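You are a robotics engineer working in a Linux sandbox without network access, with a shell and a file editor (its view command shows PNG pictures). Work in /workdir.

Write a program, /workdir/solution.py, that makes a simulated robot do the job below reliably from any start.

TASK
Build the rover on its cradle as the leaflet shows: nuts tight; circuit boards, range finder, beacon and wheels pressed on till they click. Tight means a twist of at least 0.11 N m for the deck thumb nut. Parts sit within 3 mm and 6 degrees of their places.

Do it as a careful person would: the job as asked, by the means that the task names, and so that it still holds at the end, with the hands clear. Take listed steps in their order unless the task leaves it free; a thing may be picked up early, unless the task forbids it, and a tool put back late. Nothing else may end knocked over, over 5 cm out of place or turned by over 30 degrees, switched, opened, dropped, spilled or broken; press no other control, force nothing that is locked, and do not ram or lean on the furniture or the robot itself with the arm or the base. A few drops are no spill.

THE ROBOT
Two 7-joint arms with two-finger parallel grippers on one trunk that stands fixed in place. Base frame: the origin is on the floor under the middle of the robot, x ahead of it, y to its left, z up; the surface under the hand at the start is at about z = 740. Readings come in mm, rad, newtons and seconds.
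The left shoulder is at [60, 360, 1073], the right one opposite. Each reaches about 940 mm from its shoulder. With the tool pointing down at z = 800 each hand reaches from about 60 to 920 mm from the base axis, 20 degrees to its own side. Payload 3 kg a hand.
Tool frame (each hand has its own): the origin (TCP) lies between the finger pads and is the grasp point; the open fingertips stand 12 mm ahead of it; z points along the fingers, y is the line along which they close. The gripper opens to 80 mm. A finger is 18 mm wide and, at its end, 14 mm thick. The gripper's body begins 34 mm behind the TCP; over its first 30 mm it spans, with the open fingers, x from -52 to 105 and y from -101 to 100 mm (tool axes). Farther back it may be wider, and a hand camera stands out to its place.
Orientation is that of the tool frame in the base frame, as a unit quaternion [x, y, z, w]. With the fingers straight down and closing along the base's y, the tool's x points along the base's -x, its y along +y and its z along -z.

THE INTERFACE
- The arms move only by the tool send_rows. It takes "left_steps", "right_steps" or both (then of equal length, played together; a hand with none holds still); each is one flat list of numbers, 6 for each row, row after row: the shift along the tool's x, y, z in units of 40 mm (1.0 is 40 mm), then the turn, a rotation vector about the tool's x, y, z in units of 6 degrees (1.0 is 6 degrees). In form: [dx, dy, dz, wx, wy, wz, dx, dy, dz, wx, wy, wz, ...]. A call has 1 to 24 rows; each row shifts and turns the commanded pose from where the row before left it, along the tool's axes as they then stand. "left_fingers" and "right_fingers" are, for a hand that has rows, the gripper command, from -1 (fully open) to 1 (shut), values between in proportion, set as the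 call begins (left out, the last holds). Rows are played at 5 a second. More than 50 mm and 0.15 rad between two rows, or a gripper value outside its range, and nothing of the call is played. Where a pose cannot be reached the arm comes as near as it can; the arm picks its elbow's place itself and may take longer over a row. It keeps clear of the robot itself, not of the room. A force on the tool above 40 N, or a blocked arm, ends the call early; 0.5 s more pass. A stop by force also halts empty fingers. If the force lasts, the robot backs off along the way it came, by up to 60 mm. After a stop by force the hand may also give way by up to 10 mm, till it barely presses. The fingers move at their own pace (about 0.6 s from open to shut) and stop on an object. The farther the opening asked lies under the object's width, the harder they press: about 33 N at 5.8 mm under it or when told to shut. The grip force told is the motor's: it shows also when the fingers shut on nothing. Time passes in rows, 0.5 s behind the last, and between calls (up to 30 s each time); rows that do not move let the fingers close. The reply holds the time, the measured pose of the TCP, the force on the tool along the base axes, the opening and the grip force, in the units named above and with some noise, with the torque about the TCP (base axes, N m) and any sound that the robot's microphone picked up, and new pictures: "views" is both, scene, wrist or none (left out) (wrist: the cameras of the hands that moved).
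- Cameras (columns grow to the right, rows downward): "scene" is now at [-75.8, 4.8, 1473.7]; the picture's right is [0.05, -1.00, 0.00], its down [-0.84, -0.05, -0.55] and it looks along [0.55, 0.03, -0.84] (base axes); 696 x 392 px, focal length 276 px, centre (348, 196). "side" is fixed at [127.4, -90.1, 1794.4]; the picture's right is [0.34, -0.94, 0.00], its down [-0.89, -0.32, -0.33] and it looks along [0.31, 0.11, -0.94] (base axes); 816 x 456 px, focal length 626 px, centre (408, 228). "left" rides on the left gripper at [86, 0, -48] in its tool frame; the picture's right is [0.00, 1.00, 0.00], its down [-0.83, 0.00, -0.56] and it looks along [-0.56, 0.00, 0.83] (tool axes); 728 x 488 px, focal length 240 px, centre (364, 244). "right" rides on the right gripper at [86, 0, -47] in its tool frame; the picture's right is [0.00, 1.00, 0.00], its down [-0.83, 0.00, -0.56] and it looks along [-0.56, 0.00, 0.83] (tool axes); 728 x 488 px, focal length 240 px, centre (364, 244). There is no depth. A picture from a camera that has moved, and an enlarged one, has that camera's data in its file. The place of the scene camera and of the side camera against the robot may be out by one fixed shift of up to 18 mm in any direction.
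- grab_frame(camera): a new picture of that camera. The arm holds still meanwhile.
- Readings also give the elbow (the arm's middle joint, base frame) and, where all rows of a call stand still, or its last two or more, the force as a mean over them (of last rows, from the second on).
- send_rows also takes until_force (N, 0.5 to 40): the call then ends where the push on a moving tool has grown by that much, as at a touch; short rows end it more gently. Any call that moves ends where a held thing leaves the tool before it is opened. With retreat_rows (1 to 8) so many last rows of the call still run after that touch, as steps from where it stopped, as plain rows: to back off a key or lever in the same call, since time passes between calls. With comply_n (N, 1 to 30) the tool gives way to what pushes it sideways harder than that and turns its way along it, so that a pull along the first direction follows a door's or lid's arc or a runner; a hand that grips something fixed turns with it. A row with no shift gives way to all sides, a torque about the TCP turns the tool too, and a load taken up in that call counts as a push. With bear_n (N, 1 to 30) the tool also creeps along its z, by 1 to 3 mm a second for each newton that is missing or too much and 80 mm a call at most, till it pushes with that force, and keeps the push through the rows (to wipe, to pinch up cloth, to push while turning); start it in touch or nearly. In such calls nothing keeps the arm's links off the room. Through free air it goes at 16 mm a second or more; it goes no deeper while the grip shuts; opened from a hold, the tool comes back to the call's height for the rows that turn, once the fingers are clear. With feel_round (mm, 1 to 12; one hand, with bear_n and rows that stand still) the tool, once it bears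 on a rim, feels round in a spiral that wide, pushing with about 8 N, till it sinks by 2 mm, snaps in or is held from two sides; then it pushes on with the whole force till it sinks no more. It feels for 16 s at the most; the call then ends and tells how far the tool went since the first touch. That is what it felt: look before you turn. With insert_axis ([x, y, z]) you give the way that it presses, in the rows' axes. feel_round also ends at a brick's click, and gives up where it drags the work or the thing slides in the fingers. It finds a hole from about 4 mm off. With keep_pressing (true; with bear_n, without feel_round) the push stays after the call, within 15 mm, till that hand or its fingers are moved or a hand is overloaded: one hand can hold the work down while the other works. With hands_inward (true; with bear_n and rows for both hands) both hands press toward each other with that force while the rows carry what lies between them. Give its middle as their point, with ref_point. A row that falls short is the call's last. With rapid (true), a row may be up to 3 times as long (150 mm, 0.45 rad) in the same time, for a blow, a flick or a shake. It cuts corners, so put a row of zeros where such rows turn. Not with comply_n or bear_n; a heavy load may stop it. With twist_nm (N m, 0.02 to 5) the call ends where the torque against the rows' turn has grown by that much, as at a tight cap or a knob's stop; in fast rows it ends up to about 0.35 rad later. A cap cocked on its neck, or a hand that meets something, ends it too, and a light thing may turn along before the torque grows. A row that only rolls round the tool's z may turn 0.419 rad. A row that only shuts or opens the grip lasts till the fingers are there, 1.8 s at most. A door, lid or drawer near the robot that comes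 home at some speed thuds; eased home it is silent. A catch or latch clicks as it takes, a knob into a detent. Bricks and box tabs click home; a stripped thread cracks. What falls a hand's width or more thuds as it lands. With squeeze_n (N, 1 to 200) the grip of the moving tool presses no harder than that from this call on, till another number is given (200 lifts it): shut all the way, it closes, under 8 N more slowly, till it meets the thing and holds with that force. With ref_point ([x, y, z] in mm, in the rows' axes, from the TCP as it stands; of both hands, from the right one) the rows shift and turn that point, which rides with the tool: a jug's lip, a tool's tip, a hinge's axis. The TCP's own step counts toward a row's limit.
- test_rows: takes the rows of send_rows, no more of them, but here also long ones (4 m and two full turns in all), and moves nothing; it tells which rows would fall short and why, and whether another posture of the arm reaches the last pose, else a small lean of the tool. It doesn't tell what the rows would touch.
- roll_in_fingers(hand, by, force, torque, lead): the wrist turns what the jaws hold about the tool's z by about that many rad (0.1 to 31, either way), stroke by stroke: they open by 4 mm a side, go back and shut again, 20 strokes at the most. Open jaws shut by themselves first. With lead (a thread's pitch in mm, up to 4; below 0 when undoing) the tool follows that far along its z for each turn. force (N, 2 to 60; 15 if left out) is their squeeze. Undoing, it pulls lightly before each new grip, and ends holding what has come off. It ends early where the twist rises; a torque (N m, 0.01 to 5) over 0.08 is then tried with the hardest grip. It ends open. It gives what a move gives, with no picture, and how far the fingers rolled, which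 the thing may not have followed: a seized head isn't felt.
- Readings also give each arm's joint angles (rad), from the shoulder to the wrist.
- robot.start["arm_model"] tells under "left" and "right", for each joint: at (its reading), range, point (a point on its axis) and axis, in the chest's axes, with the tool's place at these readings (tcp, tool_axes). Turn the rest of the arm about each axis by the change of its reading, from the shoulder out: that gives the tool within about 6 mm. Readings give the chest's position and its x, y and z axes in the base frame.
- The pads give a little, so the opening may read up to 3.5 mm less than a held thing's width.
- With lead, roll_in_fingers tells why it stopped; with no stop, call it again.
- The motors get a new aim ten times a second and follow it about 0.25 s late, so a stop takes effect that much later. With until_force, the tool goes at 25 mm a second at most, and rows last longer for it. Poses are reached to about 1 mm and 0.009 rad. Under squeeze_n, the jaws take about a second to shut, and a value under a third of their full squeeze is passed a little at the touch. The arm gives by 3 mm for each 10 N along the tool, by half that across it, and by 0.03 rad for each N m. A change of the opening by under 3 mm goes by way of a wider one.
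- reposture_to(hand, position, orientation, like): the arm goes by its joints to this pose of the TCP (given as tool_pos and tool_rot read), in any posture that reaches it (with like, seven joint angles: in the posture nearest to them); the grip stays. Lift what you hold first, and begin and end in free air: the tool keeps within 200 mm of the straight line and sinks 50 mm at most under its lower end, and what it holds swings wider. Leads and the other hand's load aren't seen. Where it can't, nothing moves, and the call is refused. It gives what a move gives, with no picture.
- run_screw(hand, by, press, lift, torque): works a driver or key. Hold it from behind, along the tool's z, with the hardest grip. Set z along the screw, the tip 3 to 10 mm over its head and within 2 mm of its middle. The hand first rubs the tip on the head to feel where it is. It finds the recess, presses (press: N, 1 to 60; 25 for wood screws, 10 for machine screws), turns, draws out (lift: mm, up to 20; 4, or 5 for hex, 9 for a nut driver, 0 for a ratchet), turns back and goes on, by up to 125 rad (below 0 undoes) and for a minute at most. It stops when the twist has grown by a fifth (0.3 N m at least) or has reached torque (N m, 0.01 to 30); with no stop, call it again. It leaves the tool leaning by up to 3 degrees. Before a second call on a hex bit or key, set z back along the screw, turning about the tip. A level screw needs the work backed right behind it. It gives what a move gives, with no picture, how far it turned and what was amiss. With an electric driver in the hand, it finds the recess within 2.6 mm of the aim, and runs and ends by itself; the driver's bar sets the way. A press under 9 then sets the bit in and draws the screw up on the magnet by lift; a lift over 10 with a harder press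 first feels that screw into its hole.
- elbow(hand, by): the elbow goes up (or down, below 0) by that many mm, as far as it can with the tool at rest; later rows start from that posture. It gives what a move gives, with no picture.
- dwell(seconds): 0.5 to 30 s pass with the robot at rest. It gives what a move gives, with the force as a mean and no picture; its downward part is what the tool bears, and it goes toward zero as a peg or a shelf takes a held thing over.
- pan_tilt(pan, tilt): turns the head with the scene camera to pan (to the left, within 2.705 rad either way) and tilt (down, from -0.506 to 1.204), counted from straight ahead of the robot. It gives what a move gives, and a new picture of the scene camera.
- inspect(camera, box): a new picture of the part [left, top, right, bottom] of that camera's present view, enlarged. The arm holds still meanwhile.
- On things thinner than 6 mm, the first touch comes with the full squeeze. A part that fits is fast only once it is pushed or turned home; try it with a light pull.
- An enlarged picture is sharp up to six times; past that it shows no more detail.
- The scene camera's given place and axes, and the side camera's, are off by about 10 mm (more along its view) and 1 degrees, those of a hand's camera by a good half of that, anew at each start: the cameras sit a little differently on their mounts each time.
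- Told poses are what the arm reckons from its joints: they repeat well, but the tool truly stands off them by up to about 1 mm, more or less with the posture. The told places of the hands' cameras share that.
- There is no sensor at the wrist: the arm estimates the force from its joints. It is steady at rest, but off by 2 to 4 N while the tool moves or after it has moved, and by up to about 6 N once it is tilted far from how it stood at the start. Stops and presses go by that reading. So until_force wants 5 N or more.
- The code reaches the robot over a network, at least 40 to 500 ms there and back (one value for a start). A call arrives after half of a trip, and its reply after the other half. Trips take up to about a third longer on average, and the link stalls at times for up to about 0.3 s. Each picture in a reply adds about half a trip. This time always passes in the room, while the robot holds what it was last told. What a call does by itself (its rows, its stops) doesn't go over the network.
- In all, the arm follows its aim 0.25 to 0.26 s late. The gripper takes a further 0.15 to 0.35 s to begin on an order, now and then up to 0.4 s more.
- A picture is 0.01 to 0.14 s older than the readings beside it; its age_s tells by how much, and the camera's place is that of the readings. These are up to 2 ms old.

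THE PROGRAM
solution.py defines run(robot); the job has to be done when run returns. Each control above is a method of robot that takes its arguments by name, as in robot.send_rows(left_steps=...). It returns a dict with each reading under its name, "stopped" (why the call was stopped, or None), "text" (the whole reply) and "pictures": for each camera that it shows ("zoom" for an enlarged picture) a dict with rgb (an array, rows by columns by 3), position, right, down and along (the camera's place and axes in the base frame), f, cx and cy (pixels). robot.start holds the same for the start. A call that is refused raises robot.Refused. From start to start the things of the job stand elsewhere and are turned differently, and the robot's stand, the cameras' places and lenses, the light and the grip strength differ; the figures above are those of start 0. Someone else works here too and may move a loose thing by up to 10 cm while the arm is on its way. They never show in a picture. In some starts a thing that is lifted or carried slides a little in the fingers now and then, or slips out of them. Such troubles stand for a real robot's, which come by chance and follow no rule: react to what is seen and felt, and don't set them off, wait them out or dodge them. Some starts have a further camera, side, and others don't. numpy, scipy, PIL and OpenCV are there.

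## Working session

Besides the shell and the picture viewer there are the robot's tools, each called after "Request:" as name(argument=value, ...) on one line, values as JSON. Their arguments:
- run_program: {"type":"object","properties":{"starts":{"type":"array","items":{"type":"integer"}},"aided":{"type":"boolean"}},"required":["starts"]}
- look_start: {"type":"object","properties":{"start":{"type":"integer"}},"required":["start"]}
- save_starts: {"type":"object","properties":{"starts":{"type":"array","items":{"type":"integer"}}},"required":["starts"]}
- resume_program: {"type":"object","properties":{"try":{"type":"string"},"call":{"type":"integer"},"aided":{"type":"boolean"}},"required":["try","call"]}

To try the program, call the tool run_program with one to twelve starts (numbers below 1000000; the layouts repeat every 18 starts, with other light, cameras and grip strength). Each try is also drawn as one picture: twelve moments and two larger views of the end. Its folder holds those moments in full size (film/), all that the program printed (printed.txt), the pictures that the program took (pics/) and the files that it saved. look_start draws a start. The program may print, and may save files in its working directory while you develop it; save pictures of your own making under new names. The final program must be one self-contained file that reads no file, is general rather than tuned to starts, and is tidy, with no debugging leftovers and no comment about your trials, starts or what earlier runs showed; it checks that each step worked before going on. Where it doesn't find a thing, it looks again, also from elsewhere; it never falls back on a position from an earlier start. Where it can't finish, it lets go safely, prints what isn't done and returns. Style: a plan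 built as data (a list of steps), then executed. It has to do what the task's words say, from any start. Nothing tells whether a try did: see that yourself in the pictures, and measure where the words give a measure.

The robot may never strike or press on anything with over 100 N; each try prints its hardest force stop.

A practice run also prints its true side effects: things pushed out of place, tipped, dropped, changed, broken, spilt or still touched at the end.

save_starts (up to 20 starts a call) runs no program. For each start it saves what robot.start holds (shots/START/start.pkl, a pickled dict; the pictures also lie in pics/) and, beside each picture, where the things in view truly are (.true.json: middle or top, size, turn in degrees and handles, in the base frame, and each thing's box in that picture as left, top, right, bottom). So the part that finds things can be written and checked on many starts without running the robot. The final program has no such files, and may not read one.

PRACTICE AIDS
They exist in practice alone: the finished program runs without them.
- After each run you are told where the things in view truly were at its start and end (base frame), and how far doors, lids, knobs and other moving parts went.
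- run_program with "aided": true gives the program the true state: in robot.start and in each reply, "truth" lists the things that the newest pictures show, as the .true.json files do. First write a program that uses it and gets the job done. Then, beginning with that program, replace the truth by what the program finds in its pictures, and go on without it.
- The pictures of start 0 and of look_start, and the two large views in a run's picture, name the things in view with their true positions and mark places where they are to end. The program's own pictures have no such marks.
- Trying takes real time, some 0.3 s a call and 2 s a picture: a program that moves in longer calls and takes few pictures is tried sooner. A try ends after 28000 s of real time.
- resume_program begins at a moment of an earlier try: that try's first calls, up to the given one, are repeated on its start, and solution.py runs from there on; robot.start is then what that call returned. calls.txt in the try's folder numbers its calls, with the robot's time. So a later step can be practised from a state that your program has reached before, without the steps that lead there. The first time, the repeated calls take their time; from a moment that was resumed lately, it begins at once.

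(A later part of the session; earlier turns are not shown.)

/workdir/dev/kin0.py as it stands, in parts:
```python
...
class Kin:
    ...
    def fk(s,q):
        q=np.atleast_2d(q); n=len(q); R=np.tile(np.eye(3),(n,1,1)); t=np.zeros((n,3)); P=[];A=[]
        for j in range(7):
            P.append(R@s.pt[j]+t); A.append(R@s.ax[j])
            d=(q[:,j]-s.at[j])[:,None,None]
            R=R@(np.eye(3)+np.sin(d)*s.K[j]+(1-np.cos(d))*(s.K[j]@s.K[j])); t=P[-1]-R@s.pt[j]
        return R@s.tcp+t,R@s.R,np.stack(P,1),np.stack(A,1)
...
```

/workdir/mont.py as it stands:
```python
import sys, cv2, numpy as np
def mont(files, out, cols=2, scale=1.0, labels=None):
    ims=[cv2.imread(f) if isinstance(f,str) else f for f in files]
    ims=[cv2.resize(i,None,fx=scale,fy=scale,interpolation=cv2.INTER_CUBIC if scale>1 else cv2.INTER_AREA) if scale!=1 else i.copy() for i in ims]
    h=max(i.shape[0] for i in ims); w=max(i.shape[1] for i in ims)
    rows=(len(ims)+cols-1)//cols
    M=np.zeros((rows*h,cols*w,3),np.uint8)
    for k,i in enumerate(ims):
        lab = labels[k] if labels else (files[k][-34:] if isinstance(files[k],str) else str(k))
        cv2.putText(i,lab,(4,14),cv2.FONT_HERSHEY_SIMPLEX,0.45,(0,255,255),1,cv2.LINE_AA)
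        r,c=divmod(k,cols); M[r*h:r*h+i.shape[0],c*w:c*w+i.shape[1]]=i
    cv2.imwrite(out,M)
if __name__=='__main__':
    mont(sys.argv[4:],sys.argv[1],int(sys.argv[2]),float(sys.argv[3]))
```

```bash
cd /workdir; python3 - <<'EOF'
import pickle,glob,numpy as np,os
from scipy.spatial.transform import Rotation as Rot
exec(open('dev/xlib.py').read()); exec(open('dev/kin0.py').read())
np.set_printoptions(precision=2,suppress=True,linewidth=200)
st=pickle.load(open('shots/0/start.pkl','rb')); K={h:Kin(st,h) for h in('left','right')}
for f in sorted(glob.glob(f'runs/006_start0/my/*.pkl'),key=os.path.getmtime)[::1]:
        d=pickle.load(open(f,'rb')); h=d['cam']; R=Rot.from_quat(d['st'][h+'_tool_rot']).as_matrix(); p=np.array(d['st'][h+'_tool_pos'])
        pf,Rf,_,_=K[h].fk(d['st'][h+'_joint angles'])
        print(f[-16:-4],p,R.T@(d['position']-p),d['position']-p-R@[85.7,0,-47.5],p-pf[0],d['st'][h+'_joint angles'],d['st']['chest position'])
EOF
```

```text
/fing_left-1 [ 491.3  228.1 1099.3] [ 84.8   -0.23 -47.6 ] [ 0.9  -0.23  0.1 ] [ 0.56 -0.01  0.04] [0.161, -0.316, 0.126, 2.334, 0.044, 1.122, 0.264] [0.0, -0.0, 1073.1]
y/fing_left0 [ 491.3  228.  1099.2] [ 84.8   -0.13 -47.7 ] [ 0.9  -0.13  0.2 ] [ 0.56 -0.11 -0.06] [0.161, -0.316, 0.126, 2.334, 0.044, 1.122, 0.264] [0.0, -0.0, 1073.1]
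fing_left0.6 [ 491.3  228.  1099.2] [ 84.8   -0.13 -47.7 ] [ 0.9  -0.13  0.2 ] [ 0.56 -0.11 -0.06] [0.161, -0.316, 0.126, 2.334, 0.044, 1.122, 0.264] [0.0, -0.0, 1073.1]
y/fing_left1 [ 491.3  228.  1099.2] [ 84.8   -0.13 -47.7 ] [ 0.9  -0.13  0.2 ] [ 0.56 -0.11 -0.06] [0.161, -0.316, 0.126, 2.334, 0.044, 1.122, 0.264] [0.0, -0.0, 1073.1]
hassis_left0 [460.1 -52.3 942.2] [ 85.45  -1.09 -47.45] [ 1.07 -0.33 -0.05] [-0.13 -0.51  0.3 ] [0.742, 0.241, 0.059, 2.11, -0.017, 0.791, 1.861] [0.0, -0.0, 1073.1]
hassis_left1 [430.2   0.1 942.6] [ 84.71  -0.15 -47.57] [ 0.99 -0.15  0.07] [ 0.54 -0.69  0.81] [0.696, 0.089, 0.075, 2.325, -0.007, 0.726, 0.778] [0.0, -0.0, 1073.1]
hassis_left2 [521.4  -0.  949.6] [ 84.98  -0.2  -48.26] [ 1.  -0.2  0.3] [-0.85 -0.72 -0.31] [0.553, 0.503, 0.021, 1.649, 0.267, 1.442, 0.48] [0.1, -0.1, 1073.1]
hassis_left3 [490.  -33.7 929.8] [ 85.69   1.1  -47.54] [ 1.1  -0.02  0.03] [ 0.15 -0.21 -0.05] [0.824, 0.492, 0.028, 1.728, -0.36, 1.347, -0.562] [-0.1, -0.0, 1073.1]
hassis_left4 [489.9  49.3 925.4] [ 85.1    1.02 -47.9 ] [ 1.02 -0.6   0.4 ] [0.76 0.27 0.17] [0.606, 0.159, 0.021, 2.279, -0.003, 0.707, -0.946] [0.0, 0.1, 1073.1]
hassis_left5 [545.3  45.9 959.1] [ 86.17   0.55 -47.6 ] [ 0.71 -0.11  0.1 ] [ 0.64  0.42 -0.5 ] [0.567, 0.223, 0.009, 2.082, -0.002, 0.84, -1.868] [0.1, -0.1, 1073.1]
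y/post_left0 [415.2  97.2 886. ] [ 85.36   1.09 -47.37] [ 1.09 -0.36 -0.01] [-0.04 -0.04 -0.43] [0.546, 0.012, 0.099, 2.653, 0.829, 0.379, -1.688] [-0.1, -0.0, 1073.1]
y/post_left1 [453.1  40.1 874.6] [ 85.02  -0.4  -48.01] [ 0.84 -0.4   0.1 ] [ 0.35  0.35 -0.37] [0.602, 0.403, -0.012, 2.026, 0.311, 1.178, 0.401] [0.0, -0.0, 1073.1]
y/post_left2 [405.8  40.2 882.7] [ 84.89  -0.25 -47.66] [ 0.81 -0.25  0.16] [-0.49 -0.87  0.33] [0.782, 0.11, -0.037, 2.498, 0.017, 0.534, 0.735] [-0.1, 0.1, 1073.1]
y/post_left3 [358.5  39.8 885.8] [ 84.67  -0.35 -47.36] [ 1.02 -0.35  0.23] [ 0.19 -0.81  0.51] [0.885, 0.002, -0.098, 2.681, -0.885, 0.319, 1.613] [0.0, -0.0, 1073.1]
/motor_left0 [423.2 142.8 860. ] [ 85.86  -1.24 -47.51] [ 1.   -0.76  0.01] [0.45 0.06 0.15] [0.574, 0.063, -0.033, 2.656, 0.005, 0.422, 1.581] [0.0, 0.3, 1073.1]
/motor_left1 [374.8 156.  865.7] [ 84.54  -0.7  -47.19] [ 1.2  -0.71  0.  ] [ 0.02  0.16 -0.02] [0.52, -0.068, -0.059, 2.871, -0.859, 0.152, 1.297] [-0.1, -0.1, 1073.1]
/motor_left2 [416.1 156.4 859.8] [ 84.9   -0.47 -47.77] [ 0.79 -0.47  0.27] [-0.15 -0.35 -0.4 ] [0.588, 0.033, -0.068, 2.698, 0.005, 0.408, 0.515] [0.0, -0.0, 1073.1]
/motor_left3 [468.  156.  854.2] [ 85.25   0.06 -47.88] [0.58 0.06 0.1 ] [ 0.61 -0.31  0.03] [0.387, 0.347, 0.007, 2.18, 0.216, 1.115, 0.248] [0.0, -0.1, 1073.1]
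/motor_left4 [431.  171.5 859.7] [ 85.37   1.07 -47.58] [ 1.07 -0.33  0.08] [-0.33 -0.2   0.04] [0.4, 0.049, 0.068, 2.677, -0.016, 0.415, -1.089] [0.0, -0.0, 1073.1]
/motor_left5 [430.7 221.  860.3] [ 85.21   1.   -47.45] [ 1.   -0.49  0.13] [-0.02 -0.09 -0.09] [0.288, 0.003, 0.059, 2.733, 0.887, 0.428, -2.047] [0.0, -0.0, 1073.1]
/motor_left6 [443.5 163.5 860. ] [ 86.6    0.52 -47.39] [ 1.05  0.   -0.11] [-0.22 -0.21 -0.31] [0.377, 0.08, 0.093, 2.63, -0.023, 0.431, -2.124] [0.0, -0.0, 1073.1]
beacon_left0 [408.2 104.6 866. ] [ 86.55   0.94 -47.66] [ 1.21 -0.39  0.16] [ 0.29 -0.42  0.18] [0.445, 0.066, 0.183, 2.627, -0.03, 0.452, -1.967] [-0.1, -0.0, 1073.1]
beacon_left1 [395.7 162.1 866.1] [ 85.54   1.   -47.57] [ 1.   -0.13  0.12] [ 0.18 -0.34 -0.02] [0.382, -0.038, 0.169, 2.775, 0.981, 0.37, -1.937] [0.1, -0.1, 1073.1]
beacon_left2 [432.4  97.2 859.6] [ 85.08  -0.27 -47.98] [ 0.78 -0.27  0.1 ] [-0.5  -0.63 -0.35] [0.511, 0.321, 0.012, 2.206, 0.286, 1.094, 0.33] [0.1, -0.0, 1073.1]
beacon_left3 [380.1  96.9 866. ] [ 84.6   -0.34 -47.8 ] [ 1.1  -0.35  0.3 ] [ 0.16 -0.22 -0.23] [0.667, 0.024, 0.021, 2.683, -0.003, 0.436, 0.686] [-0.1, -0.0, 1073.1]
/wheel_left1 [527.6  99.2 914.7] [ 85.87  -0.8  -47.18] [ 0.7  -0.43 -0.32] [ 0.01  0.05 -0.43] [0.52, 0.19, -0.01, 2.269, -0.003, 0.679, 1.735] [-0.1, -0.0, 1073.1]
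/wheel_left2 [574.7 134.7 914.7] [ 85.28   0.35 -47.86] [0.54 0.35 0.1 ] [-0.12 -0.16 -0.41] [0.346, 0.515, 0.01, 1.717, 0.168, 1.408, 0.288] [0.0, -0.0, 1073.1]
/wheel_left3 [502.9 135.1 913.9] [ 84.9   -0.33 -47.83] [ 0.8  -0.33  0.33] [ 0.22 -0.63 -0.03] [0.464, 0.098, 0.005, 2.402, 0.002, 0.644, 0.471] [-0.1, -0.0, 1073.1]
/wheel_left4 [540.2 172.5 914.1] [ 85.33   1.   -47.63] [ 1.   -0.37  0.12] [-0.28  0.4  -0.5 ] [0.288, 0.145, 0.084, 2.335, -0.016, 0.663, -1.189] [0.0, -0.0, 1073.1]
/wheel_left5 [540.4 232.9 905.4] [ 84.95   1.08 -47.26] [ 1.08 -0.79  0.03] [-0.13 -0.21 -0.4 ] [0.087, 0.115, 0.113, 2.421, 0.59, 0.621, -1.861] [0.0, 0.1, 1073.1]
```

```bash
mkdir -p /workdir/src; cd /workdir/src; cat > a_geom.py <<'EOF'
import itertools

import cv2
import numpy as np
from scipy.spatial.transform import Rotation

cv2.setNumThreads(1)

# ----------------------------------------------------------------------------
# Frames and solids (mm and degrees; a pose is a 4 x 4 matrix)
# ----------------------------------------------------------------------------

X, Y, Z = np.eye(3)


def frame(place=(0, 0, 0), axes=np.eye(3)):
    pose = np.eye(4)
    pose[:3, :3], pose[:3, 3] = axes, place
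    return pose


def shift(x=0.0, y=0.0, z=0.0):
    return frame((x, y, z))


def turn(axis, degrees):
    return frame(axes=Rotation.from_rotvec(np.radians(degrees) * np.asarray(axis, float)).as_matrix())


def inverse(pose):
    return frame(-pose[:3, :3].T @ pose[:3, 3], pose[:3, :3].T)


def moved(pose, points):
    return np.asarray(points) @ pose[:3, :3].T + pose[:3, 3]


def nudged(pose, twist):
    """The pose shifted by twist[:3] and turned about its own origin by twist[3:] (rad)."""
    return frame(pose[:3, 3] + twist[:3], Rotation.from_rotvec(twist[3:]).as_matrix() @ pose[:3, :3])


def twist_between(a, b):
    return np.r_[b[:3, 3] - a[:3, 3], Rotation.from_matrix(b[:3, :3] @ a[:3, :3].T).as_rotvec()]


def gap(a, b):
    """Distance and angle between two poses."""
    twist = twist_between(a, b)
    return np.linalg.norm(twist[:3]), np.degrees(np.linalg.norm(twist[3:]))


def unit(v):
    return v / np.maximum(np.linalg.norm(v, axis=-1, keepdims=True), 1e-9)


def loft(material, rings, axis):
    """A convex solid through rings given as (outline, height along the axis)."""
    points = np.array([np.c_[outline, np.full(len(outline), height)] for outline, height in rings], float)
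    return material, np.roll(points, axis + 1, axis=2)


def block(material, x, y, z, axis=2, radius=0.0, bevel=0.0):
    """A box between the given limits, rounded about one axis and bevelled at that axis's ends."""
    (a0, a1), (b0, b1), (low, high) = np.roll([sorted(x), sorted(y), sorted(z)], -axis - 1, axis=0)

    def outline(inset):
        r = max(radius - inset, 0.05) if radius else 0
        k = inset + r
        corners = [(a1 - k, b1 - k), (a0 + k, b1 - k), (a0 + k, b0 + k), (a1 - k, b0 + k)]
        steps = np.linspace(0, 90, 5 if radius > 2.5 else 2) if radius else [0]
        return [(a + r * np.cos(t), b + r * np.sin(t))
                for i, (a, b) in enumerate(corners) for t in np.radians(90 * i + np.array(steps))]

    levels = [(bevel, low), (0, low + bevel), (0, high - bevel), (bevel, high)] if bevel else [(0, low), (0, high)]
    return loft(material, [(outline(inset), height) for inset, height in levels], axis)


def rod(material, centre, profile, axis=2, sides=24):
    """A turned solid; the profile lists (height, radius) with rising height."""
    t = np.arange(sides) * 2 * np.pi / sides
    circle = np.c_[np.cos(t), np.sin(t)]
    return loft(material, [(np.add(centre, r * circle), height) for height, r in profile], axis)


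class Shape:
    """A union of convex solids, with what is needed to cast rays at it and to find its edges."""

    def __init__(self, solids):
        self.solids = solids
        normals, offsets, materials, ends, faces, self.first = [], [], [], [], [], []
        for material, rings in solids:
            m, n, _ = rings.shape
            ahead = np.roll(rings, -1, axis=1)
            sides = unit(np.cross(ahead[:-1] - rings[:-1], rings[1:] - rings[:-1])).reshape(-1, 3)
            up = unit(np.cross(rings[0], ahead[0]).sum(0))
            normal = np.vstack([sides, -up, up])
            base = len(materials)
            self.first.append(base)
            normals.append(normal)
            offsets.append((rings.reshape(-1, 3) @ normal.T).max(0))
            materials += [MATERIALS.index(material)] * len(normal)
            band = base + np.arange((m - 1) * n).reshape(m - 1, n)
            stack = np.vstack([np.full(n, base + len(sides)), band, np.full(n, base + len(sides) + 1)])
            ends += [np.stack([rings, ahead], 2).reshape(-1, 2, 3), np.stack([rings[:-1], rings[1:]], 2).reshape(-1, 2, 3)]
            faces += [np.stack([stack[:-1], stack[1:]], 2).reshape(-1, 2),
                      np.stack([np.roll(band, 1, axis=1), band], 2).reshape(-1, 2)]
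        self.normals, self.offsets = np.vstack(normals), np.concatenate(offsets)
        self.materials, self.ends, self.faces = np.array(materials), np.vstack(ends), np.vstack(faces)
        self.sharp = (self.normals[self.faces[:, 0]] * self.normals[self.faces[:, 1]]).sum(1) < 0.85
        self.spans = list(zip(self.first, self.first[1:] + [len(materials)]))
        self.hulls = [rings.reshape(-1, 3) for _, rings in solids]
        self.corners = np.vstack(self.hulls)
        self.low, self.high = self.corners.min(0), self.corners.max(0)
        self.middle, self.radius = (self.low + self.high) / 2, np.linalg.norm(self.high - self.low) / 2
        self.balls = [(h.mean(0), np.linalg.norm(h - h.mean(0), axis=1).max()) for h in self.hulls]

    def cast(self, origin, rays):
        """For unit rays from one origin: the distance to the first face hit, and that face (-1: none)."""
        depth, face = np.full(len(rays), np.inf), np.full(len(rays), -1)
        for (a, b), (centre, radius) in zip(self.spans, self.balls):
            toward = centre - origin
            near = np.flatnonzero((rays @ toward).clip(0) ** 2 >= toward @ toward - radius ** 2)
            if not len(near):
                continue
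            slope = rays[near] @ self.normals[a:b].T
            slope[np.abs(slope) < 1e-9] = 1e-9
            t = (self.offsets[a:b] - self.normals[a:b] @ origin) / slope
            enter = np.where(slope < 0, t, -np.inf)
            which = enter.argmax(1)
            enter = enter[np.arange(len(near)), which]
            hit = (enter > 0) & (enter < np.where(slope > 0, t, np.inf).min(1)) & (enter < depth[near])
            depth[near[hit]], face[near[hit]] = enter[hit], a + which[hit]
        return depth, face

    def distance(self, points):
        """Roughly how far each point lies outside the shape (below zero: inside)."""
        return np.maximum.reduceat(points @ self.normals.T - self.offsets, self.first, axis=1).min(1)

    def outline(self, eye, spacing):
        """Points along the silhouettes and creases as seen from the eye, with the edges' directions."""
        front = (self.normals @ eye > self.offsets)[self.faces]
        ends = self.ends[(front[:, 0] != front[:, 1]) | (front[:, 0] & self.sharp)]
        step = ends[:, 1] - ends[:, 0]
        length = np.linalg.norm(np.cross(step, unit(ends[:, 0] - eye)), axis=1) + 1e-9
        total = np.cumsum(length)
        at = np.arange(spacing / 2, total[-1], max(spacing, total[-1] / 1500))
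        i = np.searchsorted(total, at)
        return ends[i, 1] - step[i] * ((total[i] - at) / length[i])[:, None], unit(step[i])


MATERIALS = ["wood", "mat", "black", "white", "yellow", "orange", "red", "green", "blue", "metal"]
EOF
cat > b_view.py <<'EOF'


# ----------------------------------------------------------------------------
# Pictures and the fitting of shapes to them
# ----------------------------------------------------------------------------

class View:
    """One picture with its camera; hiders are the (shape, pose) pairs known to stand in it."""

    def __init__(self, picture, camera, hiders=()):
        self.rgb, self.camera, self.hiders = picture["rgb"], camera, list(hiders)
        self.f, self.centre = picture["f"], np.array([picture["cx"], picture["cy"]]) - 0.5
        self.size = np.array(self.rgb.shape[1::-1])
        self.tones = cv2.GaussianBlur(np.log(self.rgb.astype(np.float32) + 20), (0, 0), 0.9)
        self.grain = 1.5 * np.median(np.abs(np.diff(self.tones[::7], axis=1))) + 0.002
        self.odds = None

    def project(self, points):
        local = moved(inverse(self.camera), points)
        return self.centre + self.f * local[..., :2] / np.maximum(local[..., 2:], 1.0)

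    def rays(self, pixels):
        flat = (np.asarray(pixels, float) - self.centre) / self.f
        return unit(np.concatenate([flat, np.ones_like(flat[..., :1])], -1)) @ self.camera[:3, :3].T

    def at_height(self, pixels, z):
        rays, eye = self.rays(pixels), self.camera[:3, 3]
        return eye + rays * (z - eye[2]) / np.minimum(rays[..., 2:], -0.02)

    def inside(self, pixels, margin=0):
        return ((pixels >= margin) & (pixels <= self.size - 1 - margin)).all(-1)

    def pixel_size(self, point):
        return max(moved(inverse(self.camera), point)[2], 1.0) / self.f

    def cast(self, shape, pose, pixels):
        return shape.cast(moved(inverse(pose), self.camera[:3, 3]), self.rays(pixels) @ pose[:3, :3])

    def free_depth(self, pixels):
        depth = np.full(len(pixels), np.inf)
        for shape, pose in self.hiders:
            depth = np.minimum(depth, self.cast(shape, pose, pixels)[0])
        return depth


def sample(image, pixels):
    maps = np.asarray(pixels, np.float32).reshape(len(pixels), -1, 2)
    values = cv2.remap(image, maps, None, cv2.INTER_LINEAR, borderMode=cv2.BORDER_REPLICATE)
    return values.reshape(np.shape(pixels)[:-1] + image.shape[2:])


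class Edges:
    """The visible edge points of a shape in a view, each with the picture's edges found beside it."""

    def __init__(self, view, shape, pose, reach):
        self.view = view
        eye, scale = view.camera[:3, 3], view.pixel_size(moved(pose, shape.middle))
        points, along = shape.outline(moved(inverse(pose), eye), 4 * scale)
        world = moved(pose, points)
        pixels = view.project(world)
        across = unit(view.project(world + 0.1 * along @ pose[:3, :3].T) - pixels)[:, ::-1] * [1, -1]
        distance = np.linalg.norm(world - eye, axis=1)
        (depth_a, face_a), (depth_b, face_b) = (view.cast(shape, pose, pixels + s * across) for s in (-0.8, 0.8))
        kinds = np.c_[shape.materials[face_a], shape.materials[face_b]]
        kinds[np.c_[face_a, face_b] < 0] = -1
        creased = (shape.normals[face_a] * shape.normals[face_b]).sum(1) < 0.9
        keep = view.inside(pixels, 3) & (np.abs(np.minimum(depth_a, depth_b) - distance) < 0.7 + 4 * scale)
        keep &= (kinds[:, 0] != kinds[:, 1]) | creased
        for s in (-1, 1):
            keep[keep] = view.free_depth(pixels[keep] + s * across[keep] * (2 + 0.3 / scale)) > distance[keep] - 1.5
        self.points, self.across, self.kinds = points[keep], across[keep], kinds[keep]
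        self.count = keep.sum()
        if self.count:
            self.search(pixels[keep], max(reach / scale, 4.0))

    def search(self, pixels, reach):
        """Keeps the three likeliest edges on the line across each point."""
        view, across = self.view, self.across
        steps = np.arange(-np.ceil(reach) - 2, np.ceil(reach) + 3)
        line = pixels[:, None] + steps[:, None] * across[:, None]
        aside = (across[:, ::-1] * [1, -1])[:, None]
        tones = sum(sample(view.tones, line + k * aside) for k in (-2, 0, 2)) / 3
        slope = np.linalg.norm(tones[:, 2:] - tones[:, :-2], axis=2) / 2
        before, here, after = slope[:, :-2], slope[:, 1:-1], slope[:, 2:]
        peak = (here > before) & (here >= after)
        offsets = steps[2:-2] + np.where(peak, 0.5 * (after - before) / np.maximum(2 * here - before - after, 1e-6), 0)
        strength = (here - 1.5 * view.grain).clip(0)
        strength = peak * strength / (strength + 0.03) * view.inside(line[:, 2:-2], 2)
        strength *= np.minimum(1, 1.5 * here / cv2.dilate(here, np.ones((1, 9), np.uint8)).clip(1e-6))
        if view.odds is not None:
            strength *= self.colour_support(line[:, 2:-2])
        best = np.argsort(-strength * np.exp(-(offsets / reach) ** 2), axis=1)[:, :3]
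        self.strength = np.take_along_axis(strength, best, 1)
        self.found = (pixels * across).sum(1)[:, None] + np.take_along_axis(offsets, best, 1)

    def colour_support(self, line):
        """How well the colours on both sides of each place on the lines suit the expected materials."""
        support = np.ones(line.shape[:2])
        for side, sign in enumerate((-1, 1)):
            own, other = self.kinds[:, side], self.kinds[:, 1 - side]
            pixels = line + sign * 3 * self.across[:, None]
            support *= np.where((own >= 0)[:, None], 0.2 + 0.8 * self.view.likeness(pixels, own),
                                1 - 0.7 * self.view.likeness(pixels, other) * (other != METAL)[:, None])
        return support

    def terms(self, pose, camera, spread):
        """Per point: the miss in mm, its weight, the point, and the direction in which it misses."""
        view = self.view
        world = moved(pose, self.points)
        local = moved(inverse(camera), world)
        scale = local[:, 2] / view.f
        flat = local[:, :2] / local[:, 2:]
        miss = (self.found - ((view.centre + view.f * flat) * self.across).sum(1)[:, None]) * scale[:, None]
        share = self.strength * np.exp(-0.5 * (miss / np.maximum(spread, 0.9 * scale)[:, None]) ** 2)
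        total = share.sum(1)
        direction = np.c_[self.across, -(self.across * flat).sum(1)] @ camera[:3, :3].T
        return (share * miss).sum(1) / (total + 1e-9), total / (total + 0.25), world, direction


def lever(points, directions, origin):
    """How a twist about the origin moves the points along their directions."""
    return np.c_[directions, np.cross(points - origin, directions)]


METAL = MATERIALS.index("metal")
EOF
cd /workdir; cat > dev/dlib.py <<'EOF'
import os,sys,pickle,glob,json,time
os.environ['OMP_NUM_THREADS']='1'; os.environ['OPENBLAS_NUM_THREADS']='1'
sys.path.insert(0,'/workdir')
from mont import mont
for f in sorted(glob.glob('/workdir/src/[a-z]_*.py')): exec(compile(open(f).read(),f,'exec'))
np.set_printoptions(precision=2,suppress=True,linewidth=200)
def told(d): 
    return frame(d['position'],Rotation.from_matrix(np.array([d['right'],d['down'],d['along']]).T).as_matrix())
def loadpic(path):
    d=pickle.load(open(path+'.pkl','rb')); d['rgb']=cv2.imread(path+'.png')[...,::-1].copy(); return d
def draw(view,items,img=None,up=1,gain=1.0):
    img=(view.rgb[...,::-1].astype(np.float32)*gain).clip(0,255).astype(np.uint8) if img is None else img
    if up!=1: img=cv2.resize(img,None,fx=up,fy=up,interpolation=cv2.INTER_CUBIC)
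    img=np.ascontiguousarray(img)
    for shape,pose in items:
        e=Edges(view,shape,pose,1)
        if not e.count: continue
        w=e.terms(pose,view.camera,.25)[1]
        for p,k in zip(view.project(moved(pose,e.points)),w):
            q=(p+.5)*up-.5
            img[int(round(q[1])),int(round(q[0]))]=(0,255,0) if k>.4 else (255,0,255)
    return img
EOF
python3 - <<'EOF'
exec(open('/workdir/dev/dlib.py').read())
d=json.load(open('runs/003_start0/pics/012_zoom.json')); d['rgb']=cv2.imread('runs/003_start0/pics/012_zoom.png')
a=View(d,told(d))
d=json.load(open('runs/003_start0/pics/019_zoom.json')); d['rgb']=cv2.imread('runs/003_start0/pics/019_zoom.png')
b=View(d,told(d))
def tri(va,pa,vb,pb):
    A=np.zeros((3,3));B=np.zeros(3)
    for v,p in((va,pa),(vb,pb)):
        r=v.rays(p);P=np.eye(3)-np.outer(r,r);A+=P;B+=P@v.camera[:3,3]
    return np.linalg.solve(A,B)
print(tri(a,(450,66),b,(886-728,654-488)),tri(a,(253,182),b,(1022-728,812-488)),tri(a,(457,433),b,(1276-728,686-488)))
for p in [(253,66),(450,66),(253,182),(448,182),(259,72),(445,178),(219,205),(283,205),(219,383),(282,383),(225,211),(277,377),(418,205),(484,206),(481,385)]: print(p,a.at_height(p,781))
for p in [(219,100),(485,100),(350,429),(250,400),(446,402),(251,28),(455,29)]: print(p,a.at_height(p,775))
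EOF
```

```text
[417.53  34.67 776.4 ] [463.76 -44.33 775.97] [557.07  35.23 800.81]
(253, 66) [422.09 -43.7  781.  ]
(450, 66) [421.67  33.14 781.  ]
(253, 182) [467.17 -43.98 781.  ]
(448, 182) [466.66  33.15 781.  ]
(259, 72) [424.38 -41.36 781.  ]
(445, 178) [465.1   31.94 781.  ]
(219, 205) [476.35 -57.55 781.  ]
(283, 205) [476.17 -32.12 781.  ]
(219, 383) [548.47 -58.3  781.  ]
(282, 383) [548.26 -32.71 781.  ]
(225, 211) [478.71 -55.19 781.  ]
(277, 377) [545.79 -34.73 781.  ]
(418, 205) [475.81  21.43 781.  ]
(484, 206) [476.03  47.57 781.  ]
(481, 385) [548.4   47.94 781.  ]
(219, 100) [434.26 -58.57 775.  ]
(485, 100) [433.65  48.28 775.  ]
(350, 429) [569.57  -5.12 775.  ]
(250, 400) [557.53 -46.9  775.  ]
(446, 402) [557.67  34.79 775.  ]
(251, 28) [405.9  -45.51 775.  ]
(455, 29) [405.88  35.75 775.  ]
```

```bash
cd /workdir; cat > dev/pfit.py <<'EOF'
exec(open('/workdir/dev/dlib.py').read())
MOUNT0=frame((85.7,0,-47.5),Rotation.from_euler('xyz',(-34.2,0,90),degrees=True).as_matrix())
def edge_param(shape,pts):
    A=shape.ends[:,0]; D=shape.ends[:,1]-A; L=(D*D).sum(1)+1e-12
    t=(((pts[:,None]-A)*D).sum(2)/L).clip(0,1); d=np.linalg.norm(A+t[...,None]*D-pts[:,None],axis=2); i=d.argmin(1)
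    return i,t[np.arange(len(pts)),i]
def on_edges(shape,i,t): return shape.ends[i,0]+t[:,None]*(shape.ends[i,1]-shape.ends[i,0])
def pfit(model,P,free,groups,sched=((3,1.5),(2,.8),(1,.4),(.6,.2),(.5,.15)),fit_mount=False,wobble=(.3,.001),tilt=1,pprior=2.):
    """groups: dict(views=[View with .base], pose=T, corr=4x4)"""
    P=dict(P); P0=dict(P); nf=len(free)
    for g in groups:
        g.setdefault('corr',np.eye(4)); g['pose0']=g['pose'].copy()
        for v in g['views']: v.w=np.zeros(6)
    off=nf
    for g in groups:
        g['o']=off; off+=12
        for v in g['views']: v.o=off; off+=6
    for reach,spread in sched:
        S=Shape(model(P)); Sd=[Shape(model({**P,k:P[k]+.01})) for k in free]
        for g in groups:
            for v in g['views']:
                v.camera=nudged(v.base@g['corr'],v.w); v.e=Edges(v,S,g['pose'],reach)
                if v.e.count:
                    i,t=edge_param(S,v.e.points); b=on_edges(S,i,t); v.dp=np.stack([(on_edges(s,i,t)-b)/.01 for s in Sd],2) if nf else np.zeros((len(b),3,0))
        for it in range(6):
            H=np.zeros((off,off)); B=np.zeros(off)
            for j,k in enumerate(free): H[j,j]+=1/pprior**2; B[j]+=(P0[k]-P[k])/pprior**2
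            for g in groups:
                o=g['o']; H[o:o+6,o:o+6]+=np.diag(1/np.array([50,50,50,tilt,tilt,1])**2); tw=twist_between(g['pose'],g['pose0']); B[o+3:o+5]+=tw[3:5]/tilt**2
                H[o+6:o+12,o+6:o+12]+=np.diag(1/np.array([10]*3+[.03]*3)**2)*(1 if fit_mount else 1e12)
                for v in g['views']:
                    pr=1/np.array([wobble[0]]*3+[wobble[1]]*3)**2; H[v.o:v.o+6,v.o:v.o+6]+=np.diag(pr); B[v.o:v.o+6]-=pr*v.w
                    if not v.e.count: continue
                    v.camera=nudged(v.base@g['corr'],v.w)
                    m,w,pts,d=v.e.terms(g['pose'],v.camera,spread)
                    Jc=-lever(pts,d,v.camera[:3,3]); R=v.camera[:3,:3]
                    J=np.c_[np.einsum('ni,nik->nk',d@g['pose'][:3,:3],v.dp),lever(pts,d,g['pose'][:3,3]),Jc[:,:3]@R,Jc[:,3:]@R,Jc]
                    ix=np.r_[np.arange(nf),o+np.arange(12),v.o+np.arange(6)]; w=w/(.3**2)
                    H[np.ix_(ix,ix)]+=J.T@(J*w[:,None]); B[ix]+=J.T@(w*m)
                    v.sup=(w*.09).mean(); v.rms=np.sqrt((w*m*m).sum()/w.sum())
            x=np.linalg.solve(H,B)
            for j,k in enumerate(free): P[k]+=x[j]
            for g in groups:
                o=g['o']; g['pose']=nudged(g['pose'],x[o:o+6]); g['corr']=g['corr']@nudged(np.eye(4),x[o+6:o+12])
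                for v in g['views']:
                    v.w=v.w+x[v.o:v.o+6]
                    if v.e.count: v.e.points=v.e.points+v.dp@x[:nf]
    C=np.sqrt(np.diag(np.linalg.inv(H)))
    if nf: print(' '.join(f'{k}={P[k]:.2f}'+(f'(±{C[j]:.1f})' if C[j]>.1 else '') for j,k in enumerate(free)))
    for g in groups:
        for v in g['views']: v.camera=nudged(v.base@g['corr'],v.w)
    return P
def load(run,pat,mode='cam',corr=np.eye(4)):
    vs=[]
    for f in sorted(glob.glob(f'/workdir/runs/{run}/my/{pat}.pkl')):
        d=loadpic(f[:-4]); T=told(d); h=d['cam']
        if mode=='tool':
            T[:3,3]=np.array(d['st'][h+'_tool_pos'])+T[:3,:3]@MOUNT0[:3,:3].T@MOUNT0[:3,3]
        v=View(d,T@corr); v.base=T; v.d=d; v.name=os.path.basename(f)[:-4]; vs.append(v)
    return vs
def pstr(T): return f"{T[:3,3]} {Rotation.from_matrix(T[:3,:3]).as_euler('xyz',degrees=True)}"
EOF
cat > dev/m_chassis.py <<'EOF'
exec(open('/workdir/dev/pfit.py').read())
def pocket(x,y,h,t,c):
    (x0,x1),(y0,y1)=sorted(x),sorted(y); out=[]
    def ring(i): return np.array([(x0+i,y0+i),(x1-i,y0+i),(x1-i,y1-i),(x0+i,y1-i)])
    for k in range(4):
        n=(k+1)%4
        out.append(loft('black',[([ring(0)[k],ring(0)[n],ring(i)[n],ring(i)[k]],z) for i,z in((t,0),(t,h-c[1]),(t-c[0],h))],2))
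    return out
def model(P):
    s=[block('black',(-P['L'],P['L']),(-P['W'],P['W']),(-P['T'],0),radius=P['r'],bevel=P['b'])]
    s+=pocket((P['bx0'],P['bx1']),(-P['by'],P['by']),P['h'],P['t'],(P['c0'],P['c1']))
    for k in(-1,1):
        s+=pocket((P['mx0'],P['mx1']),(k*P['my0'],k*P['my1']),P['mh'],P['t'],(P['c0'],P['c1']))
        for j in(-1,1): s.append(rod('metal',(j*P['px'],k*P['py']),[(0,P['pr']),(P['ph']-P['pc'],P['pr']),(P['ph'],P['pt'])],sides=12))
    return s
P=dict(L=88,W=53,T=3,r=6,b=.4,bx0=-59.5,bx1=-14.5,by=38.5,h=6,mh=6,t=2.6,c0=1,c1=1.2,mx0=-5.3,mx1=67,my0=27,my1=52.7,px=76,py=41,pr=2.5,ph=32,pc=2,pt=1.4)
if __name__=='__main__':
  for mode in ('tool','cam'):
    G=[dict(views=load(f'006_start{r}','chassis*',mode),pose=shift(480,0,770)) for r in (0,18,36,54,72)]
    P1=pfit(model,P,[],G,sched=((14,7),(10,5),(6,3),(4,2),(3,1.2)),fit_mount=True,wobble=(.1,.0003),tilt=.001)
    P1=pfit(model,P,[k for k in P if k not in 'L'],G,fit_mount=True,wobble=(.3,.001),tilt=.001,sched=((3,1.2),(2,.8),(1.5,.5),(1,.3),(.8,.2)))
    for g in G:
        print(mode,pstr(g['pose']),pstr(g['corr']),np.array([v.sup for v in g['views']]),'wob',np.sqrt(np.mean([v.w**2 for v in g['views']],0))*[1,1,1,1000,1000,1000])
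  S=Shape(model(P1)); mont([draw(v,[(S,G[0]['pose'])],gain=1.6) for v in G[0]['views']],'/workdir/v/a.png',2)
  pickle.dump({r:g['corr'] for r,g in zip((0,18,36,54,72),G)},open('/workdir/dev/corr.pkl','wb'))
EOF
time python3 dev/m_chassis.py
```

```text
W=52.91 T=0.03 r=6.79 b=0.00 bx0=-58.83 bx1=-15.34 by=37.72 h=4.37 mh=7.26 t=0.16(±0.1) c0=-1.91(±0.1) c1=10.61 mx0=-5.67 mx1=66.15 my0=26.98 my1=52.91 px=75.90 py=40.01 pr=2.24 ph=31.21 pc=2.09(±0.2) pt=1.47
tool [480.07   0.24 775.29] [0.02 0.08 0.32] [ 4.84 -1.15  1.24] [-0.14  0.12 -0.23] [0.68 0.67 0.72 0.72 0.62 0.7 ] wob [0.18 0.21 0.28 0.43 0.44 0.95]
tool [480.27   0.88 775.5 ] [ 0.11 -0.01 -0.09] [ 4.91 -1.35  0.69] [-0.61 -0.94 -0.13] [0.65 0.67 0.71 0.71 0.67 0.68] wob [0.15 0.26 0.26 0.53 0.72 0.61]
tool [481.35   0.37 775.33] [-0.05 -0.09  0.28] [ 0.03 -2.04 -8.95] [-0.04  0.16 -0.32] [0.68 0.67 0.72 0.71 0.62 0.69] wob [0.15 0.23 0.3  0.51 0.44 0.9 ]
tool [480.85   1.04 774.84] [ 0.07 -0.    0.1 ] [-3.05  3.91  6.52] [-0.16  0.35  0.21] [0.69 0.7  0.72 0.72 0.6  0.7 ] wob [0.27 0.27 0.17 0.89 0.66 1.77]
tool [480.87   0.83 775.73] [ 0.03 -0.17  0.15] [-1.02 -5.15 -5.06] [-0.73 -0.55  0.29] [0.64 0.65 0.71 0.71 0.68 0.69] wob [0.19 0.33 0.21 0.66 0.58 0.4 ]
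W=52.92 T=0.08 r=6.49 b=0.00 bx0=-59.63 bx1=-14.64 by=38.44 h=5.75 mh=6.87 t=3.23 c0=1.30 c1=5.95 mx0=-5.57 mx1=68.29 my0=27.07 my1=53.03 px=76.11 py=40.09 pr=2.33 ph=30.91 pc=2.30(±0.2) pt=1.49
cam [480.72  -0.03 776.76] [-0.    0.02  0.31] [ 5.39 -0.73 -0.31] [-0.12 -0.03 -0.22] [0.69 0.65 0.71 0.7  0.64 0.66] wob [0.14 0.09 0.13 0.38 0.72 0.65]
cam [480.04   1.24 776.04] [ 0.12 -0.05  0.05] [ 3.95 -1.   -0.8 ] [-0.59 -0.72 -0.26] [0.64 0.64 0.68 0.7  0.68 0.67] wob [0.05 0.03 0.28 0.67 0.49 0.13]
cam [482.3    0.35 776.1 ] [ 0.01 -0.12  0.05] [ 0.68 -2.06 -9.57] [-0.1  -0.01 -0.1 ] [0.69 0.64 0.72 0.69 0.64 0.66] wob [0.33 0.18 0.24 0.3  0.48 0.74]
cam [480.66   1.97 776.46] [ 0.14 -0.07  0.13] [-2.15  3.8   4.64] [-0.3   0.18  0.22] [0.71 0.67 0.71 0.72 0.66 0.66] wob [0.16 0.13 0.19 0.6  0.54 0.56]
cam [480.46   0.72 776.19] [ 0.07 -0.2  -0.  ] [-1.49 -4.82 -6.37] [-0.74 -0.45  0.44] [0.63 0.64 0.7  0.7  0.68 0.66] wob [0.18 0.15 0.26 0.76 0.57 0.61]
real	0m31.712s
user	0m29.572s
sys	0m2.116s
```

```bash
cd /workdir; ls; ls dev src v runs; wc -l dev/*.py src/*.py
```

```text
dev
mont.py
pics
runs
shots
solution.py
src
start0
v
dev:
corr.pkl
dlib.py
e1.py
e2.py
e3.py
kin0.py
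m_chassis.py
pfit.py
t.py
xlib.py

runs:
002_start0
003_start0
004_start0
005_start0
005_start1
005_start2
005_start3
006_start0
006_start18
006_start36
006_start54
006_start72

src:
a_geom.py
b_view.py

v:
a.png
b.png
c.png
   22 dev/dlib.py
   20 dev/e1.py
   45 dev/e2.py
   12 dev/e3.py
   65 dev/kin0.py
   25 dev/m_chassis.py
   61 dev/pfit.py
   13 dev/t.py
   64 dev/xlib.py
  152 src/a_geom.py
  125 src/b_view.py
  604 total
```

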